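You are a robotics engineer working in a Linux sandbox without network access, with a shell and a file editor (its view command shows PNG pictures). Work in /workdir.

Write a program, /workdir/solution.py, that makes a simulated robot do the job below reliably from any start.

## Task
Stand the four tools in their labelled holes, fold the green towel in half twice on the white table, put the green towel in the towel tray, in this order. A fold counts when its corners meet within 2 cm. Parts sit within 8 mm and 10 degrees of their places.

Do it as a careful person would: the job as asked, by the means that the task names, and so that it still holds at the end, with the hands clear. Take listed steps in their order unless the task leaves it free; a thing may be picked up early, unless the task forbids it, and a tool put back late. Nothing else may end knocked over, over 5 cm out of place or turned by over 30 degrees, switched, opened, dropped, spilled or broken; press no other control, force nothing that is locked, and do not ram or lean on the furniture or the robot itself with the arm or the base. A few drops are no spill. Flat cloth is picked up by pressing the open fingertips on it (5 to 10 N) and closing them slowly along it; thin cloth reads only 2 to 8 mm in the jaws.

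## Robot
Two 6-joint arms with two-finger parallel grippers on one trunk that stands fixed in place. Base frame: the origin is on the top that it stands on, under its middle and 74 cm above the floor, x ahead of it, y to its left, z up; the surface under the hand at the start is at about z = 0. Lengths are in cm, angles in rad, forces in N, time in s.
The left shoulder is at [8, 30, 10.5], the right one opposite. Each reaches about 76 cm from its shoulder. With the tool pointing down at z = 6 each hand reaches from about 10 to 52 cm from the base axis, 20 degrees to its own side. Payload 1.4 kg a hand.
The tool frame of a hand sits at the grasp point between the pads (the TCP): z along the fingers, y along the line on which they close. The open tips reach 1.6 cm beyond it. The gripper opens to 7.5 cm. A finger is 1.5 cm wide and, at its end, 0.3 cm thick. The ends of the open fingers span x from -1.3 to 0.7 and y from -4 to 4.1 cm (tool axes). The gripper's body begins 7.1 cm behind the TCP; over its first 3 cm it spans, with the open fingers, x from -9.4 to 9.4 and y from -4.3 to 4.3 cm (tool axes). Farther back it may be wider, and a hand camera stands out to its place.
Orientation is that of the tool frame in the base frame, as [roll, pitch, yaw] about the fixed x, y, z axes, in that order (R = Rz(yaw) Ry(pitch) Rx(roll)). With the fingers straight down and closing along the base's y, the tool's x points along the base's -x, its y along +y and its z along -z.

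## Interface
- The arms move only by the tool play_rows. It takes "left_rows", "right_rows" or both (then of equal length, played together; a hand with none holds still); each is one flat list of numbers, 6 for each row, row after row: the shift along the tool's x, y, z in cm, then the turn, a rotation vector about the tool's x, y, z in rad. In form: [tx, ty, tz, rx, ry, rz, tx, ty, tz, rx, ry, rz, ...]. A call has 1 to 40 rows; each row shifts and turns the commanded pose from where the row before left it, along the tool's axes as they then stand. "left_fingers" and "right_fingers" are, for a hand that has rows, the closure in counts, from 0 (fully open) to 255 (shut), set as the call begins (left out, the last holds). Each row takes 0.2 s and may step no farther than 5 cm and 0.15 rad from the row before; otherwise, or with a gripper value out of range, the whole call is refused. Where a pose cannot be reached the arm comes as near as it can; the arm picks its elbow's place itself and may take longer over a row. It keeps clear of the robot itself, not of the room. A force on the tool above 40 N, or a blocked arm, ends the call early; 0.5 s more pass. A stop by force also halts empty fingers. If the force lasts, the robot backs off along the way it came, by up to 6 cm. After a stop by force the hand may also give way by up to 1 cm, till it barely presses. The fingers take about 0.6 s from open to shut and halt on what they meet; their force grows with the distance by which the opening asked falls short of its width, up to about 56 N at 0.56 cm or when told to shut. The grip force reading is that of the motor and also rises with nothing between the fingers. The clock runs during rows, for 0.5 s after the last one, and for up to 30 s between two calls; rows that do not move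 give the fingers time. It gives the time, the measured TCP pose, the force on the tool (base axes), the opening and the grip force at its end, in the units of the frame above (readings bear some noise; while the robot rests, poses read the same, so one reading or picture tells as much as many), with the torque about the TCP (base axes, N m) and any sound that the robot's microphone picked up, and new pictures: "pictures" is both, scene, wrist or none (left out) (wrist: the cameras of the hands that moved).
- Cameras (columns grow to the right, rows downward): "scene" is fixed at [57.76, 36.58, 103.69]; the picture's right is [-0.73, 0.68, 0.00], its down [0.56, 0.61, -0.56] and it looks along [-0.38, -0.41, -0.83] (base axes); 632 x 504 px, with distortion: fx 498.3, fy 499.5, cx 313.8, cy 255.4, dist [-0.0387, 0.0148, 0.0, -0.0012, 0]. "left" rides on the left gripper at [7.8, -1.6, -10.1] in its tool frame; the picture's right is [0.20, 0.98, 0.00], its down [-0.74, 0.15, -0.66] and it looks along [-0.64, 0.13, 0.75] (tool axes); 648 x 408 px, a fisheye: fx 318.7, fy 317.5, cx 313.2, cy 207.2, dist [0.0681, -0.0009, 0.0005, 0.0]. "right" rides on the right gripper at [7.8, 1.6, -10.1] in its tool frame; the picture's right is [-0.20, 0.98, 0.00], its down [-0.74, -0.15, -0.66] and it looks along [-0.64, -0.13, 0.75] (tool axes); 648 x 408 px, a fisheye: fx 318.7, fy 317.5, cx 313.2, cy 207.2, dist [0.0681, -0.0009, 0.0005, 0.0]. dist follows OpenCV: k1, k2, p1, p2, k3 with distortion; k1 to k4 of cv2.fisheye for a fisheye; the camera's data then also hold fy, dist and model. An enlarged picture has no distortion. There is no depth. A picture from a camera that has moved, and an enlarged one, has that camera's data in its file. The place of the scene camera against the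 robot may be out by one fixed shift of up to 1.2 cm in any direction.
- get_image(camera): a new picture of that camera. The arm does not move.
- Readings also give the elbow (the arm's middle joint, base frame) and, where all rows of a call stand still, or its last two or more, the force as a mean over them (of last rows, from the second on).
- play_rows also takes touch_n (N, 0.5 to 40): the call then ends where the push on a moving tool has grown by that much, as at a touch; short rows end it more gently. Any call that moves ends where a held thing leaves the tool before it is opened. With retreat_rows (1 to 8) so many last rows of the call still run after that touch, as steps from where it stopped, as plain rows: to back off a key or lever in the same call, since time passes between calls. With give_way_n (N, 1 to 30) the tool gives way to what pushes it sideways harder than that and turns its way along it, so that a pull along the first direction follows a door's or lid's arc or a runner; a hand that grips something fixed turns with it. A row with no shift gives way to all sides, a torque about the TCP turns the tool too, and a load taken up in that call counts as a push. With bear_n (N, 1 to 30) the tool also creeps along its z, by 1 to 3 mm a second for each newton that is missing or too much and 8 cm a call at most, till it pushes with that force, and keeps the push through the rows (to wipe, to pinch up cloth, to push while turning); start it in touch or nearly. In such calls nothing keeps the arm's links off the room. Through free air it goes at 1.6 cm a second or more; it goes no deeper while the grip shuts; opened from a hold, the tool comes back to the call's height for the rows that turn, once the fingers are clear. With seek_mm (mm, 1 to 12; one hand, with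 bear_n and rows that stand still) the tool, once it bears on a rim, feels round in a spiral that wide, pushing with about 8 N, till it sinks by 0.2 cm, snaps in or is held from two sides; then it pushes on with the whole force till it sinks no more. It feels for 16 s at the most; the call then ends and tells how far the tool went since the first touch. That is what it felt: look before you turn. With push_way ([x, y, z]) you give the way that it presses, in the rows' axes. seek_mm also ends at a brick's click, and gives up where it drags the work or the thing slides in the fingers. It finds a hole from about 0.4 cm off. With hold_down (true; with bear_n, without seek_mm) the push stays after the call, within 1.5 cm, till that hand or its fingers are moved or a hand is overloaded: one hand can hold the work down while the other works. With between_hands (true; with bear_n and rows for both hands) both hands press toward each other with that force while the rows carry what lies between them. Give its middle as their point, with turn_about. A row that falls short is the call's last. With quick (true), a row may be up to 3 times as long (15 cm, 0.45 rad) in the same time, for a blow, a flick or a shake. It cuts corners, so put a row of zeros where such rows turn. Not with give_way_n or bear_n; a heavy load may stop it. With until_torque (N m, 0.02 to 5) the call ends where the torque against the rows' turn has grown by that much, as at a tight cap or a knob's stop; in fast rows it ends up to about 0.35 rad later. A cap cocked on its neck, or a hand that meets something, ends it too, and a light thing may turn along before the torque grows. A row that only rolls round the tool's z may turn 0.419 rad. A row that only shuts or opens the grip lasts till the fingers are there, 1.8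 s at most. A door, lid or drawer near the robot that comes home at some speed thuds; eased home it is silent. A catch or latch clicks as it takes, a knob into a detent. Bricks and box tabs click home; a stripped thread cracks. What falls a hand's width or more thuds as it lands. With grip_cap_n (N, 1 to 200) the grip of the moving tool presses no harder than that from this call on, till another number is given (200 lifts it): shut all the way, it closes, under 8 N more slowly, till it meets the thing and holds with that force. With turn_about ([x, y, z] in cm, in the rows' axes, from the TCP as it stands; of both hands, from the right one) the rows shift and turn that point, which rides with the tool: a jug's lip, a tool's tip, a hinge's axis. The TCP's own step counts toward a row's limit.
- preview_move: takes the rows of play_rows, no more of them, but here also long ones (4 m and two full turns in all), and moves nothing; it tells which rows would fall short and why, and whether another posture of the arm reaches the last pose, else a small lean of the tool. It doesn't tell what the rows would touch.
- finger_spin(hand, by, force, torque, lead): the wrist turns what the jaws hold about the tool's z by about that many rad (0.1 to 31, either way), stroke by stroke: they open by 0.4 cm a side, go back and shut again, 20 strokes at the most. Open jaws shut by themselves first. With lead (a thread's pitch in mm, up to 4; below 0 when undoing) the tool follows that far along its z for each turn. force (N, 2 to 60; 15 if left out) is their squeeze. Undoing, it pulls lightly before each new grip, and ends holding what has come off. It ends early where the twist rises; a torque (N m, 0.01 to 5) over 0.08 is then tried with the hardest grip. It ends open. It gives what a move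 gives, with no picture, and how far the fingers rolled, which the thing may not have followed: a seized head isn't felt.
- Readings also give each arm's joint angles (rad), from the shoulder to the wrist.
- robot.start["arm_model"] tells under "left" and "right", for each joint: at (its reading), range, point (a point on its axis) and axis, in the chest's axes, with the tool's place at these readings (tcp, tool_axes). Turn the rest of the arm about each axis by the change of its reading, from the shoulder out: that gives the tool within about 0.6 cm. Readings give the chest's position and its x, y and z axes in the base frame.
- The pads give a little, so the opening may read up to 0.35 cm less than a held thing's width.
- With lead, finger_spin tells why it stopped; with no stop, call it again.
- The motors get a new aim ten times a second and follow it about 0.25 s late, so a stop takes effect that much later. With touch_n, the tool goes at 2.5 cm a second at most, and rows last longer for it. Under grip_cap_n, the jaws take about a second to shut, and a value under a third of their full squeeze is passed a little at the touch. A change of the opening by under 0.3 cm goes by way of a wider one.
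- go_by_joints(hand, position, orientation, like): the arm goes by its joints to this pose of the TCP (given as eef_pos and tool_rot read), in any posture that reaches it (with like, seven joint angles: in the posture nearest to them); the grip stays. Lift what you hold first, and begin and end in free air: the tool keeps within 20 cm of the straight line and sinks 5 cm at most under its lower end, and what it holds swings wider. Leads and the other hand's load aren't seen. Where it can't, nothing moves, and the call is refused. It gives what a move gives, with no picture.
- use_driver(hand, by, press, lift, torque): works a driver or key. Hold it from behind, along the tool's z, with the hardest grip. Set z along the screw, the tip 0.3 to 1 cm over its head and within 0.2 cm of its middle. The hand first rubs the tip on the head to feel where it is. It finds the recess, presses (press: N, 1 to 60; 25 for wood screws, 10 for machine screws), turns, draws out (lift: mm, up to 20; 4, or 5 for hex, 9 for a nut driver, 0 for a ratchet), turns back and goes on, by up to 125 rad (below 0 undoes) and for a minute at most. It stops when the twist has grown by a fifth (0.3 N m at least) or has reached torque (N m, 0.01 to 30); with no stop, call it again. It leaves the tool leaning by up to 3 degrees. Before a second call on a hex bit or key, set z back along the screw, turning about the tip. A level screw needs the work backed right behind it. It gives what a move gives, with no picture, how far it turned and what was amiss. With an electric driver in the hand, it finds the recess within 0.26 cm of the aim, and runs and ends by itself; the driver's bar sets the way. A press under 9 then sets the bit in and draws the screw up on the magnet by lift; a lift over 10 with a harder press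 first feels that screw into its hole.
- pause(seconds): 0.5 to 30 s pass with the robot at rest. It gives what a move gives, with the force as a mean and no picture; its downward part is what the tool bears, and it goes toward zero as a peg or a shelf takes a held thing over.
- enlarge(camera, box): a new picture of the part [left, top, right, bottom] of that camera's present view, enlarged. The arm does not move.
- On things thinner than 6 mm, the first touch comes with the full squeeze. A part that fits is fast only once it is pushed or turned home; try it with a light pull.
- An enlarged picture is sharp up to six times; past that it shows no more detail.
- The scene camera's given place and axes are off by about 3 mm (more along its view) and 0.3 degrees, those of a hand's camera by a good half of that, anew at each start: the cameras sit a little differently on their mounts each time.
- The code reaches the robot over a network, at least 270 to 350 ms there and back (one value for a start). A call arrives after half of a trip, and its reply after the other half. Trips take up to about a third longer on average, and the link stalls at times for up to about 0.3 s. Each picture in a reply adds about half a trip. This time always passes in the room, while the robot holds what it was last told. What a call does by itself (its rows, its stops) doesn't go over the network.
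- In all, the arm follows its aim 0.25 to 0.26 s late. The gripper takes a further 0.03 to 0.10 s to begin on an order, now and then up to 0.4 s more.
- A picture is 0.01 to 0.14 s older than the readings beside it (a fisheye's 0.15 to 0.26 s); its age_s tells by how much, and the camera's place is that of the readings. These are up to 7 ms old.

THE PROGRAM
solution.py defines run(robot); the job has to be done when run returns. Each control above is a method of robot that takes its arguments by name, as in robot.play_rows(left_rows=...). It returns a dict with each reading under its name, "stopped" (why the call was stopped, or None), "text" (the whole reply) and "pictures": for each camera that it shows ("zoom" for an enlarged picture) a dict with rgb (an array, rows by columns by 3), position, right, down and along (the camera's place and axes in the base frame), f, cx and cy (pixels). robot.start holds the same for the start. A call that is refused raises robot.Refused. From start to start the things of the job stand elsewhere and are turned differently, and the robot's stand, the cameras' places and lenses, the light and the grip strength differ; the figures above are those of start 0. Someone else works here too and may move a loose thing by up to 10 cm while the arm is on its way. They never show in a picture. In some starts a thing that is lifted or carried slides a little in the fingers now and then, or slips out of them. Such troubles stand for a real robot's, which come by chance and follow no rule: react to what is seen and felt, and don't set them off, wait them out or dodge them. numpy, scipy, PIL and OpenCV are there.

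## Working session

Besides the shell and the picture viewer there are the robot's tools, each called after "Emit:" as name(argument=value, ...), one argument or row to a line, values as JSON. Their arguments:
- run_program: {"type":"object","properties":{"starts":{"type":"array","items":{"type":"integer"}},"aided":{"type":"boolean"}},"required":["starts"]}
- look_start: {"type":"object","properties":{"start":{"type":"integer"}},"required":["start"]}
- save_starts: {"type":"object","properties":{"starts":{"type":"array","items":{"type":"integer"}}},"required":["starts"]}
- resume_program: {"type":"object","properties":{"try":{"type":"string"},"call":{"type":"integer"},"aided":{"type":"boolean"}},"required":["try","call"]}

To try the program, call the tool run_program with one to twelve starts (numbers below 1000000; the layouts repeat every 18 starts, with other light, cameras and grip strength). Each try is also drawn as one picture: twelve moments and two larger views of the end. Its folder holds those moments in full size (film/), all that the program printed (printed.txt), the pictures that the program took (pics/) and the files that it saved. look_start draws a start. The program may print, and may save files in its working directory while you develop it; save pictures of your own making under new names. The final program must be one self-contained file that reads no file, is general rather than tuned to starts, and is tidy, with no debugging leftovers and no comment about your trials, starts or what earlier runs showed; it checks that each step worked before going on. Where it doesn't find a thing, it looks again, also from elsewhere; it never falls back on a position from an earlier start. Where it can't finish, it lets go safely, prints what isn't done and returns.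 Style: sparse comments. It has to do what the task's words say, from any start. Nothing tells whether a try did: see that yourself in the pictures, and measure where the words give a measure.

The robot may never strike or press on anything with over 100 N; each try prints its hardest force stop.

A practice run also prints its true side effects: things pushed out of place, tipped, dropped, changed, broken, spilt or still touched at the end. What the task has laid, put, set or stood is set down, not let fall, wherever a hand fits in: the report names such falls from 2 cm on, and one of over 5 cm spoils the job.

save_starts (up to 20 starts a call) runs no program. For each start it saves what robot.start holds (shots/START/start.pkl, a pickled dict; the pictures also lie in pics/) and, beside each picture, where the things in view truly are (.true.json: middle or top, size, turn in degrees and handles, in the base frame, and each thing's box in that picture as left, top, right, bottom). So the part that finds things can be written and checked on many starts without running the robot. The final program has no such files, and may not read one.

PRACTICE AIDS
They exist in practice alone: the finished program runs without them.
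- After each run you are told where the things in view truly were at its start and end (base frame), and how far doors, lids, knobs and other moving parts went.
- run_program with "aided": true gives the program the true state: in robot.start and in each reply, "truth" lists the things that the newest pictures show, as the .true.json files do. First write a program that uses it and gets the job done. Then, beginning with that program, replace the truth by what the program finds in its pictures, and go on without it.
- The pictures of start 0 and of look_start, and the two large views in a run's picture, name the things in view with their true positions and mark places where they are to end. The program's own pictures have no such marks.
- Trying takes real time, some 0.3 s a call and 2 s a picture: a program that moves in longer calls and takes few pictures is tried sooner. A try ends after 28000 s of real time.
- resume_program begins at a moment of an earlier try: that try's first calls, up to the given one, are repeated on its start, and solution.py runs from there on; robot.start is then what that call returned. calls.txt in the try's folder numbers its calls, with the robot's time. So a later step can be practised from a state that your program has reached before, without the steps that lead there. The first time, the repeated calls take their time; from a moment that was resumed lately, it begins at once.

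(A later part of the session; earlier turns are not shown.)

```bash
cd /workdir; ls; ls src dev runs; wc -l src/*
```

```text
build.py
dev
m.py
mont.py
pics
runs
shots
solution.py
src
start0
v
dev:
_all.py
a1.py
a10.py
a11.py
a12.py
a2.py
a3.py
a4.py
a5.py
a6.py
a7.py
a8.py
a9.py
e1.py
e2.py
e3.py
ed.py
lib.py
log.py

runs:
002_start4
003_start4
004_start1
005_start4
005_start7
005_start9

src:
00_head.py
10_camera.py
12_colour.py
20_arm.py
22_fit.py
24_room.py
30_rig.py
40_things.py
50_tools.py
   50 src/00_head.py
   86 src/10_camera.py
   63 src/12_colour.py
   96 src/20_arm.py
   74 src/22_fit.py
   94 src/24_room.py
  121 src/30_rig.py
  134 src/40_things.py
  289 src/50_tools.py
 1007 total
```

```bash
cd /workdir; cat src/00_head.py src/10_camera.py src/12_colour.py src/20_arm.py
```

```text
import numpy as np
import cv2
from scipy import ndimage
from scipy.optimize import least_squares
from scipy.spatial.transform import Rotation

UP = np.array([0.0, 0.0, 1.0])


class Failed(Exception):
    pass


def vec(*values):
    return np.array(values, float)


def norm(v):
    return float(np.linalg.norm(v))


def unit(v):
    v = np.asarray(v, float)
    return v / np.maximum(np.linalg.norm(v, axis=-1, keepdims=True), 1e-9)


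def at(xy, z):
    return vec(xy[0], xy[1], z)


def heading(angle):
    return vec(np.cos(angle), np.sin(angle), 0)


def bearing(v):
    return float(np.arctan2(v[1], v[0]))


def wrap(angle, period=2 * np.pi):
    return (angle + period / 2) % period - period / 2


def turn(rotvec):
    return cv2.Rodrigues(np.asarray(rotvec, float))[0]


def rotvec(matrix):
    return Rotation.from_matrix(matrix).as_rotvec()


class View:
    """A picture together with the camera that took it."""

    def __init__(self, picture):
        self.rgb = picture["rgb"]
        self.pos = np.array(picture["position"], float)
        axes = np.column_stack([picture[k] for k in ("right", "down", "along")])
        self.rot = turn(rotvec(axes))
        self.focal = vec(picture["f"], picture.get("fy", picture["f"]))
        self.centre = vec(picture["cx"], picture["cy"])
        self.dist = np.array(picture.get("dist", np.zeros(5)), float)
        self.fisheye = picture.get("model") == "fisheye"
        self.size = vec(self.rgb.shape[1], self.rgb.shape[0])
        self.hsv = None
        self.blind = np.zeros(self.rgb.shape[:2], bool)

    def bend(self, xy):
        r2 = (xy ** 2).sum(-1, keepdims=True)
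        k1, k2, p1, p2, k3 = self.dist
        x, y = xy[..., :1], xy[..., 1:]
        skew = np.concatenate([2 * p1 * x * y + p2 * (r2 + 2 * x * x), p1 * (r2 + 2 * y * y) + 2 * p2 * x * y], -1)
        return xy * (1 + r2 * (k1 + r2 * (k2 + r2 * k3))) + skew

    def fisheye_gain(self, angle):
        return 1 + sum(k * angle ** (2 * i + 2) for i, k in enumerate(self.dist))

    def project(self, points):
        c = (np.asarray(points, float) - self.pos) @ self.rot
        if self.fisheye:
            r = np.maximum(np.linalg.norm(c[..., :2], axis=-1, keepdims=True), 1e-9)
            angle = np.arctan2(r, c[..., 2:])
            xy = c[..., :2] / r * angle * self.fisheye_gain(angle)
        else:
            xy = self.bend(c[..., :2] / np.maximum(c[..., 2:], 1e-3))
        return xy * self.focal + self.centre

    def rays(self, pixels):
        seen = (np.asarray(pixels, float) - self.centre) / self.focal
        if self.fisheye:
            angle = r = np.maximum(np.linalg.norm(seen, axis=-1, keepdims=True), 1e-9)
            for _ in range(8):
                angle = r / self.fisheye_gain(angle)
            c = np.concatenate([seen / r * np.sin(angle), np.cos(angle)], -1)
        else:
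            xy = seen
            for _ in range(6):
                xy = xy + seen - self.bend(xy)
            c = unit(np.concatenate([xy, np.ones_like(xy[..., :1])], -1))
        return c @ self.rot.T

    def on_level(self, pixels, z=0.0):
        d = self.rays(pixels)
        return self.pos + d * (z - self.pos[2]) / np.minimum(d[..., 2:], -1e-3)

    def shows(self, pixels, margin=0):
        return np.all((pixels >= margin) & (pixels <= self.size - 1 - margin), -1)

    def covered_by(self, points):
        mask = np.zeros(self.rgb.shape[:2], np.uint8)
        hull = cv2.convexHull(np.round(np.clip(self.project(points), -5000, 5000)).astype(np.int32))
        return cv2.fillConvexPoly(mask, hull, 1) > 0


class Map:
    """A level grid over the table; rows run along x, columns along y."""

    def __init__(self, low, high, cell):
        self.low, self.cell = np.asarray(low, float)[:2], cell
        axes = [np.arange(self.low[i], high[i], cell) for i in (0, 1)]
        self.xy = np.stack(np.meshgrid(*axes, indexing="ij"), -1)

    def cells(self, xy):
        return (np.asarray(xy, float)[..., :2] - self.low) / self.cell

    def picture(self, view, z=0.0, image=None):
        pixels = view.project(np.dstack([self.xy, np.full(self.xy.shape[:2], z)]))
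        return sample(view.rgb if image is None else image, pixels)


def sample(image, pixels):
    pixels = np.asarray(pixels, np.float32)
    if pixels.ndim == 2:
        return sample(image, pixels[None])[0]
    return cv2.remap(image, pixels, None, cv2.INTER_LINEAR)


# Hue from, hue to (degrees) and least saturation.
COLOURS = {"red": (-14, 11, 0.5), "orange": (13, 31, 0.5), "green": (78, 138, 0.28), "teal": (158, 198, 0.4),
           "blue": (205, 250, 0.16), "purple": (256, 300, 0.25)}


def balanced(rgb):
    """The picture without its colour cast, judged by its bright, pale pixels."""
    pixels = rgb[::4, ::4].reshape(-1, 3).astype(np.float32)
    top, low = pixels.max(1), pixels.min(1)
    pale = pixels[(top < 250) & (top > 70) & (low > 0.68 * top) & (pixels[:, 2] < 1.12 * pixels[:, 1])]
    white = np.median(pale[pale.sum(1) >= np.median(pale.sum(1))], 0) if len(pale) > 200 else np.ones(3)
    return (rgb * (white.mean() / white / 255)).astype(np.float32)


def hsv_of(view):
    if view.hsv is None:
        view.hsv = cv2.split(cv2.cvtColor(cv2.GaussianBlur(balanced(view.rgb), (0, 0), 0.6), cv2.COLOR_RGB2HSV))
    return view.hsv


def colour_mask(view, colour):
    hue, saturation, value = hsv_of(view)
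    low, high, least = COLOURS[colour]
    mask = ((hue - low) % 360 < high - low) & (saturation > least) & (saturation * value > 0.045)
    return opened(mask, 1)


def disc(radius):
    return cv2.getStructuringElement(cv2.MORPH_ELLIPSE, (2 * int(radius) + 1,) * 2)


def grown(mask, radius):
    return cv2.dilate(mask.astype(np.uint8), disc(radius)) > 0


def shrunk(mask, radius):
    return cv2.erode(mask.astype(np.uint8), disc(radius)) > 0


def opened(mask, radius):
    return grown(shrunk(mask, radius), radius)


def closed(mask, radius):
    return shrunk(grown(mask, radius), radius)


def blobs(mask, least=1):
    """The mask's connected parts, largest first."""
    _, labels, stats, _ = cv2.connectedComponentsWithStats(mask.astype(np.uint8))
    areas = stats[1:, cv2.CC_STAT_AREA]
    return [labels == i + 1 for i in np.argsort(-areas)[:30] if areas[i] >= least]


def outline(mask):
    contours, _ = cv2.findContours(mask.astype(np.uint8), cv2.RETR_EXTERNAL, cv2.CHAIN_APPROX_NONE)
    return np.vstack(contours)[:, 0].astype(float)


def pixels_of(mask):
    return np.argwhere(mask)[:, ::-1].astype(float)


class Pose:
    def __init__(self, pos, rot):
        self.pos, self.rot = np.array(pos, float), np.array(rot, float)

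    def moved(self, shift):
        return Pose(self.pos + shift, self.rot)

    def raised(self, height):
        return self.moved(UP * height)

    def turned(self, rotation, about):
        return Pose(about + rotation @ (self.pos - about), rotation @ self.rot)

    def to_world(self, points):
        return np.asarray(points, float) @ self.rot.T + self.pos

    def to_local(self, points):
        return (np.asarray(points, float) - self.pos) @ self.rot

    def toward(self, other, part):
        swing = turn(part * rotvec(self.rot.T @ other.rot))
        return Pose(self.pos + part * (other.pos - self.pos), self.rot @ swing)

    def angle_to(self, other):
        return float(np.arccos(np.clip((np.sum(self.rot * other.rot) - 1) / 2, -1, 1)))


def pointing(yaw, tilt=0.0):
    """Fingers down and tipped forward by tilt, the hand camera looking along yaw."""
    return turn(UP * yaw) @ turn([0, -tilt, 0]) @ np.diag([-1.0, 1.0, -1.0])


class Kinematics:
    """Joints: base yaw, shoulder, elbow and wrist pitch, wrist yaw, roll."""

    UPPER_ARM, FOREARM, FOREARM_BEND, WRIST = 26.4, np.hypot(24.5, 6.0), np.arctan2(6.0, 24.5), 7.4
    SHOULDER = vec(2.0, 10.5)
    WRIST_TO_TCP = vec(4.4, 0.0, 16.63)
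    LEVEL_TOOL = np.array([[0.0, 0, 1], [0, 1, 0], [-1, 0, 0]])
    USED = [0, 1, 3, 4, 5, 6]
    ZERO = vec(0, 0, np.pi / 2, 0, np.pi / 2, 0)

    def __init__(self, model):
        self.base = at(model["point"][0], 0.0)
        side = np.sign(model["axis"][0][2])
        self.sign = vec(side, 1, 1, 1, side, side)
        self.low, self.high = np.sort([self.from_reading(end) for end in np.transpose(model["range"])], 0)

    def from_reading(self, angles):
        return (np.asarray(angles, float)[self.USED] - self.ZERO) * self.sign

    def chain(self, q):
        """Shoulder, elbow, wrist pitch joint and wrist centre."""
        slopes = [np.pi / 2 - q[1], self.FOREARM_BEND - q[1] - q[2], -q[1] - q[2] - q[3]]
        links = vec(self.UPPER_ARM, self.FOREARM, self.WRIST)[:, None] * np.c_[np.cos(slopes), np.sin(slopes)]
        plane = np.cumsum(np.vstack([self.SHOULDER, links]), 0)
        return self.base + plane[:, :1] * heading(q[0]) + plane[:, 1:] * UP

    def forward(self, q):
        rot = turn(UP * q[0]) @ turn([0, sum(q[1:4]), 0]) @ turn(-UP * q[4]) @ turn([q[5], 0, 0]) @ self.LEVEL_TOOL
        return Pose(self.chain(q)[-1] + rot @ self.WRIST_TO_TCP, rot)

    def inverse(self, pose):
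        wrist = pose.pos - pose.rot @ self.WRIST_TO_TCP - self.base
        yaw = bearing(wrist)
        m = turn(-UP * yaw) @ pose.rot @ self.LEVEL_TOOL.T
        pitch = np.arctan2(-m[2, 0], m[0, 0])
        reach = vec(norm(wrist[:2]), wrist[2]) - self.SHOULDER - self.WRIST * vec(np.cos(pitch), -np.sin(pitch))
        a, b, c = self.UPPER_ARM, self.FOREARM, norm(reach)
        if not 3 < c < a + b:
            return None
        shoulder = np.pi / 2 - bearing(reach) - np.arccos((a * a + c * c - b * b) / (2 * a * c))
        elbow = np.pi / 2 + self.FOREARM_BEND - np.arccos((a * a + b * b - c * c) / (2 * a * b))
        return vec(yaw, shoulder, elbow, pitch - shoulder - elbow, -np.arcsin(np.clip(m[1, 0], -1, 1)),
                   np.arctan2(-m[1, 2], m[1, 1]))

    def margin(self, pose):
        """Radians left to the nearest joint limit; below zero the pose is out of reach."""
        q = self.inverse(pose)
        return -1.0 if q is None else float(min((q - self.low).min(), (self.high - q).min()))

    def eased(self, pose, spare=0.05):
        """The pose, tipped outward just enough to be within reach."""
        axis = np.cross(heading(bearing(pose.pos - self.base)), UP)
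        for angle in np.arange(0, 1.9, 0.035):
            tipped = pose.turned(turn(axis * angle), pose.pos)
            if self.margin(tipped) >= spare:
                return tipped
        return None

    def sweep(self, start, goal):
        """Poses along the straight way of the joints, both ends included."""
        count = int(max(norm(goal.pos - start.pos) / 2.0, start.angle_to(goal) / 0.1)) + 2
        return [self.forward(q) for q in np.linspace(self.inverse(start), self.inverse(goal), count)]
```

```bash
cd /workdir; cat src/22_fit.py src/24_room.py src/30_rig.py
```

```text
def lathe(*rings):
    """Points of a round, convex solid from (height, radius) pairs."""
    angles = np.linspace(0, 2 * np.pi, 20, endpoint=False)
    return np.array([[r * np.cos(a), r * np.sin(a), z] for z, r in rings for a in angles])


def box_corners(centre, half):
    return np.asarray(centre) + np.array([[x, y, z] for x in (-1, 1) for y in (-1, 1) for z in (-1, 1)]) * half


def beyond_hull(corners, points):
    """Signed distance of 2-D points from the convex hull of corners, negative inside."""
    hull = corners[cv2.convexHull(corners.astype(np.float32), returnPoints=False)[:, 0]]
    edges = unit(np.roll(hull, -1, 0) - hull)
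    normals = np.c_[edges[:, 1], -edges[:, 0]]
    return (points @ normals.T - (hull * normals).sum(1)).max(-1)


class Silhouette:
    """Compares convex solids, each coloured (1) or not (0), with a colour mask."""

    def __init__(self, view, solids, mask, hidden):
        self.view, self.solids, self.mask, self.hidden = view, solids, mask, hidden

    def drawn(self, pose, pixels, blur):
        shade = np.zeros(len(pixels))
        eye = pose.to_local(self.view.pos)
        for points, coloured in sorted(self.solids, key=lambda solid: -norm(solid[0].mean(0) - eye)):
            cover = 0.5 - 0.5 * np.tanh(0.85 * beyond_hull(self.view.project(pose.to_world(points)), pixels) / blur)
            shade += cover * (coloured - shade)
        return shade

    def surroundings(self, pose, margin):
        corners = self.view.project(pose.to_world(np.vstack([points for points, _ in self.solids])))
        low, high = np.clip([corners.min(0) - margin, corners.max(0) + margin], 0, self.view.size - 1)
        return low + np.random.default_rng(0).random((9000, 2)) * (high - low)

    def errors_near(self, pose, blur):
        pixels = self.surroundings(pose, 3 * blur + 3)
        known = sample(cv2.GaussianBlur((~self.hidden).astype(np.float32), (0, 0), blur), pixels)
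        seen = sample(cv2.GaussianBlur((self.mask & ~self.hidden).astype(np.float32), (0, 0), blur), pixels)
        seen, drawn = seen / np.maximum(known, 0.1), self.drawn(pose, pixels, blur)
        telling = np.flatnonzero((known > 0.8) & (abs(seen + drawn - 1) < 0.94))[:900]
        weight = 30 / np.sqrt(len(telling) + 50)
        return lambda p: weight * (self.drawn(p, pixels[telling], blur) - seen[telling])

    def agreement(self, pose):
        """Overlap of model and mask, and the share of the model that is in sight."""
        pixels = self.surroundings(pose, 3)
        column, row = np.round(pixels).astype(int).T
        drawn, seen, known = self.drawn(pose, pixels, 1.0) > 0.5, self.mask[row, column], ~self.hidden[row, column]
        both = (drawn & seen & known).sum()
        return both / (((drawn | seen) & known).sum() + 1), both / (drawn.sum() + 1)


def fit_pose(cues, guess, spread, blurs=(6, 3, 1.5), start=None):
    """The pose that suits the cues; spread is the guess's doubt along and about x, y, z (0 is fixed)."""
    spread = np.asarray(spread, float)
    free = spread > 0

    def pose_of(x):
        change = np.zeros(6)
        change[free] = x * spread[free]
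        return Pose(guess.pos + change[:3], turn(change[3:]) @ guess.rot)

    start = start or guess
    x = np.r_[start.pos - guess.pos, rotvec(start.rot @ guess.rot.T)][free] / spread[free]
    for blur in blurs:
        terms = [cue.errors_near(pose_of(x), blur) for cue in cues]
        x = x + least_squares(lambda d: np.concatenate([x + d] + [term(pose_of(x + d)) for term in terms]),
                              np.zeros_like(x), max_nfev=12, xtol=1e-3, ftol=1e-3).x
    return pose_of(x)


FULL_OPENING = 7.5
TABLE_LOW, TABLE_HIGH = vec(-19, -63.5), vec(50, 35.5)
# Finger plate outline in the tool frame: x, z and thickness.
FINGER = np.array([[0.6, 1.6, 0.3], [-0.9, 1.6, 0.3], [-2.4, 0, 0.6], [-4.2, -2, 1.2], [-6.6, -4, 1.9],
                   [-9.5, -5.3, 2.4], [-9.5, -6.8, 2.4], [0.7, -6.8, 2.4], [0.7, -5.3, 2.4], [0.6, -0.5, 0.7]])
PALM = box_corners([-4.4, 0, -7.3], [5.1, 4.3, 1.1])


def finger_points(opening, side, plate=FINGER):
    x, z, thickness = plate.T
    return np.vstack([np.c_[x, side * (opening / 2 + outer * thickness), z] for outer in (0, 1)])


def hand_balls(arm, opening):
    """Centres and radii of balls that outline the hand, in the tool frame."""
    rim = np.vstack([np.linspace(a, b, 4)[1:] for a, b in zip(FINGER, np.roll(FINGER, 1, 0))])
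    plate = np.vstack([rim, [[-1, -1, 0.9], [-1.5, -3, 1.6], [-3.5, -3.5, 1.8], [-2, -5, 2.3], [-5, -5, 2.3]]])
    palm = np.array([[x, y, -7.3] for x in np.linspace(-8.4, -0.4, 5) for y in np.linspace(-3.2, 3.2, 4)])
    camera = vec(8.6, 1.7 * arm.sign[0], -10.7)
    parts = [(finger_points(opening, 1, plate), 0), (finger_points(opening, -1, plate), 0), (palm, 1.1),
             (np.linspace([-4.4, 0, -10], [-4.4, 0, -17], 3), 3.5), (np.linspace([-1, 0, -11.8], camera, 6), 0.6),
             (camera[None], 1.9)]
    return np.vstack([p for p, _ in parts]), np.concatenate([np.full(len(p), r) for p, r in parts])


def from_segment(points, a, b):
    along = np.clip((points - a) @ (b - a) / max((b - a) @ (b - a), 1e-9), 0, 1)
    return np.linalg.norm(points - a - along[..., None] * (b - a), axis=-1)


def rod(a, b, radius):
    return lambda points: from_segment(points, np.asarray(a, float), np.asarray(b, float)) - radius


def block(pose, corners):
    middle, half = corners.mean(0), np.ptp(corners, axis=0) / 2

    def distance(points):
        out = abs(pose.to_local(points) - middle) - half
        return np.linalg.norm(np.maximum(out, 0), axis=-1) + np.minimum(out.max(-1), 0)
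    return distance


def walls(points):
    return (points[..., :2] - TABLE_LOW).min(-1) + 0.5


def on_table(points, margin=0.0):
    return np.all((points[..., :2] > TABLE_LOW + margin) & (points[..., :2] < TABLE_HIGH - margin), -1)


class Space:
    """The room that a hand, with what it holds, has among the obstacles."""

    def __init__(self, arm, obstacles=(), opening=FULL_OPENING, load=None):
        self.arm = arm
        self.obstacles = [walls, rod([0, 0, 0], [0, 0, 90], 3.0), rod([0, 0, 0], [0, 0, 5], 5.0),
                          rod(arm.base, arm.base + 10 * UP, 4.5), *obstacles]
        self.centres, self.radii = hand_balls(arm, opening)
        self.bulky = self.centres[:, 2] < -3
        if load is not None:
            self.centres, self.radii = np.vstack([self.centres, load[0]]), np.r_[self.radii, load[1]]
            self.bulky = np.r_[self.bulky, np.zeros(len(load[1]), bool)]

    def room(self, pose):
        if self.arm.margin(pose) < 0:
            return -9.0
        points = pose.to_world(self.centres)
        shoulder, elbow = self.arm.chain(self.arm.inverse(pose))[:2]
        gaps = [obstacle(points) for obstacle in self.obstacles + [rod(shoulder, elbow, 3.5)]]
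        return float((np.min(gaps + [np.where(self.bulky, points[:, 2], 99)], 0) - self.radii).min())

    def route(self, goal, wanted=2.0):
        """Up, across by the joints and down again, no higher than needed."""
        arm, best = self.arm, None
        start = arm.eased(arm.pose, 0.001)
        for up, down in sorted(((a, b) for a in range(0, 22, 3) for b in range(0, 22, 3)), key=sum):
            rise = [arm.eased(start.raised(h)) for h in range(3, up + 1, 3)]
            fall = [arm.eased(goal.raised(h)) for h in range(down, 0, -3)] + [goal]
            if any(pose is None for pose in rise + fall):
                continue
            across = arm.sweep((rise or [start])[-1], fall[0])
            room = min(self.room(pose) for pose in across)
            room = min([room] + [self.room(pose) + wanted - 0.3 for pose in rise + fall])
            if best is None or room > best[0] + 0.2:
                best = room, rise + across[1:] + fall[1:]
            if room >= wanted:
                break
        note("route", up, down, best[0])
        if best[0] < 0.2:
            raise Failed(f"no clear way for the {arm.name} hand")
        return best[1]


class Arm(Kinematics):
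    def __init__(self, name, start):
        super().__init__(start["arm_model"][name])
        self.name = name
        self.read(start)

    def read(self, reply):
        if self.name + "_eef_pos" not in reply:
            return
        rot = Rotation.from_euler("xyz", reply[self.name + "_tool_rot"]).as_matrix()
        self.pose = Pose(reply[self.name + "_eef_pos"], rot)
        self.joints = self.from_reading(reply[self.name + "_joint angles"])
        self.force = np.array(reply.get(self.name + "_mean force", reply[self.name + "_ft_force"]), float)
        self.opening = reply[self.name + "_gripper_width"]


class Rig:
    """The robot, with moves given as poses in the base frame."""

    def __init__(self, robot):
        self.robot = robot
        self.left, self.right = Arm("left", robot.start), Arm("right", robot.start)
        self.arms = (self.left, self.right)
        self.scene = View(robot.start["pictures"]["scene"])

    def call(self, control, **arguments):
        reply = getattr(self.robot, control)(**arguments)
        for arm in self.arms:
            arm.read(reply)
        return reply

    def move(self, paths, step=3.0, swing=0.13, jaws=None, rest=0, **options):
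        """Plays one list of poses for each moving arm, at most step cm and swing rad a row."""
        poses = {arm: [arm.pose] for arm in paths}
        for goals in zip(*paths.values()):
            legs = [(poses[arm], poses[arm][-1], goal) for arm, goal in zip(paths, goals)]
            count = int(max(max(norm(b.pos - a.pos) / step, a.angle_to(b) / swing) for _, a, b in legs)) + 1
            for track, a, b in legs:
                track.extend(a.toward(b, (i + 1) / count) for i in range(count))
        rows = {arm: [[*a.to_local(b.pos), *rotvec(a.rot.T @ b.rot)] for a, b in zip(track, track[1:])]
                + [[0.0] * 6] * rest for arm, track in poses.items()}
        for first in range(0, len(next(iter(rows.values()))), 40):
            for arm in paths:
                options[arm.name + "_rows"] = np.round(rows[arm][first:first + 40], 5).ravel().tolist()
                if jaws is not None:
                    options[arm.name + "_fingers"] = int(round(255 * (1 - jaws / FULL_OPENING)))
            reply = self.call("play_rows", **options)
            if reply["stopped"]:
                break
        return reply

    def go(self, arm, *poses, **options):
        return self.move({arm: poses}, **options)

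    def settle(self, goals, within=0.08):
        """Takes up the lag of the soft joints."""
        for _ in range(3):
            if max(norm(arm.pose.pos - goal.pos) for arm, goal in goals.items()) > within:
                self.move({arm: [goal] for arm, goal in goals.items()})

    def travel(self, space, goal, **options):
        reply = self.go(space.arm, *space.route(goal), **options)
        if reply["stopped"] or norm(space.arm.pose.pos - goal.pos) > 2.0:
            raise Failed(f"the {space.arm.name} hand did not arrive: {reply['stopped']}")

    def park(self, arm, obstacles=(), inward=0.0):
        """Folds the arm up over its base, out of the scene camera's way."""
        yaw = inward * arm.sign[0]
        goal = Pose(arm.base + 14 * heading(yaw) + 18 * UP, pointing(yaw, 0.3))
        if norm(goal.pos - arm.pose.pos) > 1.5:
            self.travel(Space(arm, obstacles, arm.opening), goal, step=4.0)

    def hand_view(self, arm):
        view = View(self.call("get_image", camera=arm.name)["pictures"][arm.name])
        parts = [finger_points(arm.opening, 1), finger_points(arm.opening, -1), PALM]
        view.blind = grown(np.any([view.covered_by(arm.pose.to_world(part)) for part in parts], 0), 5)
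        return view

    def scene_view(self):
        view = View(self.call("get_image", camera="scene")["pictures"]["scene"])
        view.pos, view.rot = self.scene.pos, self.scene.rot
        return view

    def zoom(self, points):
        """An enlarged scene picture that holds these points."""
        pixels = np.clip(self.scene.project(points), 0, self.scene.size - 1)
        box = [*np.floor(pixels.min(0)), *np.ceil(pixels.max(0))]
        view = View(self.call("enlarge", camera="scene", box=[int(v) for v in box])["pictures"]["zoom"])
        view.pos, view.rot = self.scene.pos, self.scene.rot
        return view

    def calibrate_scene(self):
        """Corrects the scene camera's place by the arms' drilled base plates."""
        view = self.scene_view()
        sightings = [(arm.base, plate_pixel(view, arm.base)) for arm in self.arms]
        pos, rot = view.pos, view.rot

        def errors(x):
            view.pos, view.rot = pos + 0.7 * x[:3], turn(0.004 * x[3:]) @ rot
            return np.concatenate([x] + [(view.project(base) - seen) / 0.4 for base, seen in sightings
                                         if seen is not None])
        errors(least_squares(errors, np.zeros(6)).x)
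        note("scene shift", view.pos - pos, [s is not None for _, s in sightings])
        self.scene = view


def plate_pixel(view, base):
    def band(image):
        image = image.astype(np.float32)
        return cv2.GaussianBlur(image, (0, 0), 1.5) - cv2.GaussianBlur(image, (0, 0), 4)

    area, slack = Map(base - [8, 14.5, 0], base + [8, 14.5, 0], 0.1), 30
    x, y = np.moveaxis(abs(area.xy - base[:2]), -1, 0)
    light = (x > 3.5) | (y > 10) | (np.hypot(x - 2, abs(y - 7) - 2) < 0.3)
    pattern = (band(light) * (y > 4.3))[slack:-slack, slack:-slack]
    inside = shrunk(area.picture(view, image=np.ones(view.rgb.shape[:2], np.uint8)), 8)
    seen = np.clip(band(np.log(area.picture(view).mean(2) + 10)), -0.2, 0.2) * inside
    _, score, _, (column, row) = cv2.minMaxLoc(cv2.matchTemplate(seen, pattern, cv2.TM_CCORR) / (pattern ** 2).sum())
    return view.project(base + vec(row - slack, column - slack, 0) * area.cell) if score > 0.15 else None
```

```bash
cd /workdir; cat src/40_things.py
```

```text
class Tool:
    """Its frame sits in the middle of its foot, z along the tool."""

    def __init__(self, name, colour, radius, length, solids, grip, hole):
        self.name, self.colour, self.radius, self.length = name, colour, radius, length
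        self.solids, self.grip, self.hole = solids, grip, hole
        self.points = np.vstack([points for points, _ in solids])
        self.colour_middle = np.mean(next(points for points, coloured in solids if coloured), 0)


CLEANER = Tool("plate cleaner", "teal", 1.75, 11.6,
               [(lathe((0, 1.5), (0.3, 1.75), (4.15, 1.75)), 0), (lathe((4.15, 1.75), (7.1, 1.75)), 1),
                (lathe((7.1, 1.75), (7.7, 1.7), (8.3, 1.35), (8.7, 0.9)), 0), (lathe((8.7, 0.92), (10.05, 0.92)), 1),
                (lathe((10.05, 0.33), (11.3, 0.33), (11.6, 0.1)), 1)], 7.0, 0)
GLUE = Tool("bed glue", "purple", 1.3, 9.2,
            [(lathe((0, 1.3), (1.4, 1.3)), 0), (lathe((1.4, 1.3), (9.05, 1.3), (9.2, 1.15)), 1)], 7.6, 1)
NEEDLES = Tool("needle tube", "orange", 0.9, 7.4,
               [(lathe((0, 0.75), (0.15, 0.9), (6.35, 0.9)), 1), (lathe((6.35, 0.95), (7.4, 0.95)), 0)], 6.3, 2)
BRUSH = Tool("brush", "red", 0.7, 13.0,
             [(lathe((0, 0.55), (0.15, 0.7), (9.0, 0.7)), 1), (box_corners([-0.35, 0, 11], [0.35, 0.65, 2]), 1),
              (box_corners([0.6, 0, 11.15], [0.6, 0.5, 1.65]), 0)], 7.5, 3)
TOOLS = (NEEDLES, GLUE, CLEANER, BRUSH)

# Rack frame: on the table under the block's middle, x toward the labels, y from the widest hole to the narrowest.
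RACK_TOP = 3.45
HOLES = np.array([[0, y, RACK_TOP] for y in (-6.72, -1.87, 2.63, 7.03)])
HOLE_RADII = (1.9, 1.45, 1.06, 0.86)
RACK_SOLIDS = [(box_corners([0.95, 0, 0.15], [3.38, 9.75, 0.15]), 1),
               (np.vstack([box_corners([0, 0, RACK_TOP / 2], half + (RACK_TOP / 2,))
                           for half in ((2.4, 8.95), (2.1, 9.25))]), 1)]


def lying(foot, direction):
    along = heading(direction)
    return Pose(foot, np.column_stack([UP, np.cross(along, UP), along]))


def is_standing(pose):
    return pose.rot[2, 2] > 0.7


def pixels_per_cm(view, point):
    return view.focal[0] / norm(point - view.pos)


def hidden_by(view, others, point):
    """What the hand, and those tools that are nearer than the point, may hide."""
    masks = [grown(view.covered_by(pose.to_world(tool.points)), 0.4 * pixels_per_cm(view, pose.pos))
             for tool, pose in others.items() if norm((pose.pos - view.pos)[:2]) < norm((point - view.pos)[:2])]
    return np.any(masks + [view.blind], 0)


def tool_cue(view, tool, point, others):
    mask = closed(colour_mask(view, tool.colour), 1 + 0.2 * pixels_per_cm(view, point))
    return Silhouette(view, tool.solids, mask, hidden_by(view, others, point) & ~grown(mask, 1))


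def fit_tool(cue, guess, height, spread, blurs=(6, 3, 1.5)):
    """Fits the tool's pose, turning it about the point this high on its axis."""
    lift = vec(0, 0, height)
    shifted = Silhouette(cue.view, [(points - lift, coloured) for points, coloured in cue.solids], cue.mask, cue.hidden)
    pose = fit_pose([shifted], Pose(guess.to_world(lift), guess.rot), spread, blurs)
    return Pose(pose.to_world(-lift), pose.rot)


def find_tool(view, tool, others, doubt=0.0):
    """The tool's pose on the table, or None; doubt (cm) is that of the camera's height."""
    best, least = None, 0.6
    for blob in blobs(closed(colour_mask(view, tool.colour), 3) & ~view.blind, 25)[:4]:
        pixels = pixels_of(blob)
        middle = view.on_level(pixels.mean(0), tool.colour_middle[2])
        flat = view.on_level(pixels, tool.radius)
        guesses = [] if tool is BRUSH else [Pose(at(middle, 0), np.eye(3))]
        axis = bearing(np.linalg.eigh(np.cov(flat[:, :2].T))[1][:, 1])
        for direction in (axis, axis + np.pi):
            guesses.append(lying(flat.mean(0) - tool.colour_middle[2] * heading(direction), direction))
        for guess in guesses:
            scale = pixels_per_cm(view, guess.pos)
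            if not on_table(guess.to_world(tool.colour_middle), -3 * doubt) or len(pixels) < 1.5 * scale ** 2:
                continue
            cue = tool_cue(view, tool, guess.pos, others)
            spread = [2, 2, doubt, 0.08 * doubt, 0.08 * doubt, 0 if is_standing(guess) else 0.5]
            pose = fit_tool(cue, guess, tool.length / 2, spread, (0.6 * scale, 0.25 * scale, 1.5))
            overlap, in_sight = cue.agreement(pose)
            score = overlap + (0.08 if is_standing(pose) else 0) - max(0, 0.6 - in_sight)
            if score > least:
                best, least = pose, score
        if least > 0.85:
            break
    return best


def rack_cue(view, others):
    blue = ndimage.binary_fill_holes(closed(colour_mask(view, "blue"), 3))
    unsure = (hsv_of(view)[2] < 0.13) | view.blind
    for tool, pose in others.items():
        unsure |= grown(view.covered_by(pose.to_world(tool.points)), 0.8 * pixels_per_cm(view, pose.pos))
    return Silhouette(view, RACK_SOLIDS, blue, unsure & ~blue)


def hole_contrast(view, rack, hole, shifts):
    """How much darker it is inside the hole's rim than outside, for each shift of the hole along the rack's top."""
    shade = np.log(cv2.GaussianBlur(view.rgb[..., :2].mean(2).astype(np.float32), (0, 0), 0.7) + 6)
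    inner, outer = (sample(shade, view.project(rack.to_world(HOLES[hole] + shifts[:, None] + lathe((0, r)))))
                    for r in (HOLE_RADII[hole] - 0.14, HOLE_RADII[hole] + 0.04))
    return np.tanh((outer - inner) / 0.8).mean(1)


def find_hole(view, rack, hole, slack=0.5):
    steps = np.arange(-slack, slack, 0.025)
    shifts = np.array([[x, y, 0] for x in steps for y in steps])
    contrast = hole_contrast(view, rack, hole, shifts)
    shift = shifts[contrast >= contrast.max() - 0.03].mean(0)
    return rack.to_world(HOLES[hole] + shift), float(contrast.max())


def find_rack(view, others, doubt=0.0):
    cue = rack_cue(view, others)
    for blob in blobs(cue.mask & (hsv_of(view)[1] > 0.4), 200)[:3]:
        flat = view.on_level(pixels_of(blob), RACK_TOP / 2)
        if not on_table(flat.mean(0)):
            continue
        across = bearing(np.linalg.eigh(np.cov(flat[:, :2].T))[1][:, 0])
        poses = [fit_pose([cue], Pose(at(flat.mean(0), 0), turn(UP * yaw)),
                          [3, 3, doubt, 0.08 * doubt, 0.08 * doubt, 0.3], (10, 6, 3, 1.5))
                 for yaw in (across, across + np.pi)]
        scores = [np.mean([find_hole(view, pose, hole, 0.3)[1] for hole in range(len(HOLES))]) for pose in poses]
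        pose = poses[int(np.argmax(scores))]
        note("rack", pose.pos, np.round(scores, 2), cue.agreement(pose)[0])
        if cue.agreement(pose)[0] > 0.8 and max(scores) > 0.1:
            return pose
    return None
```

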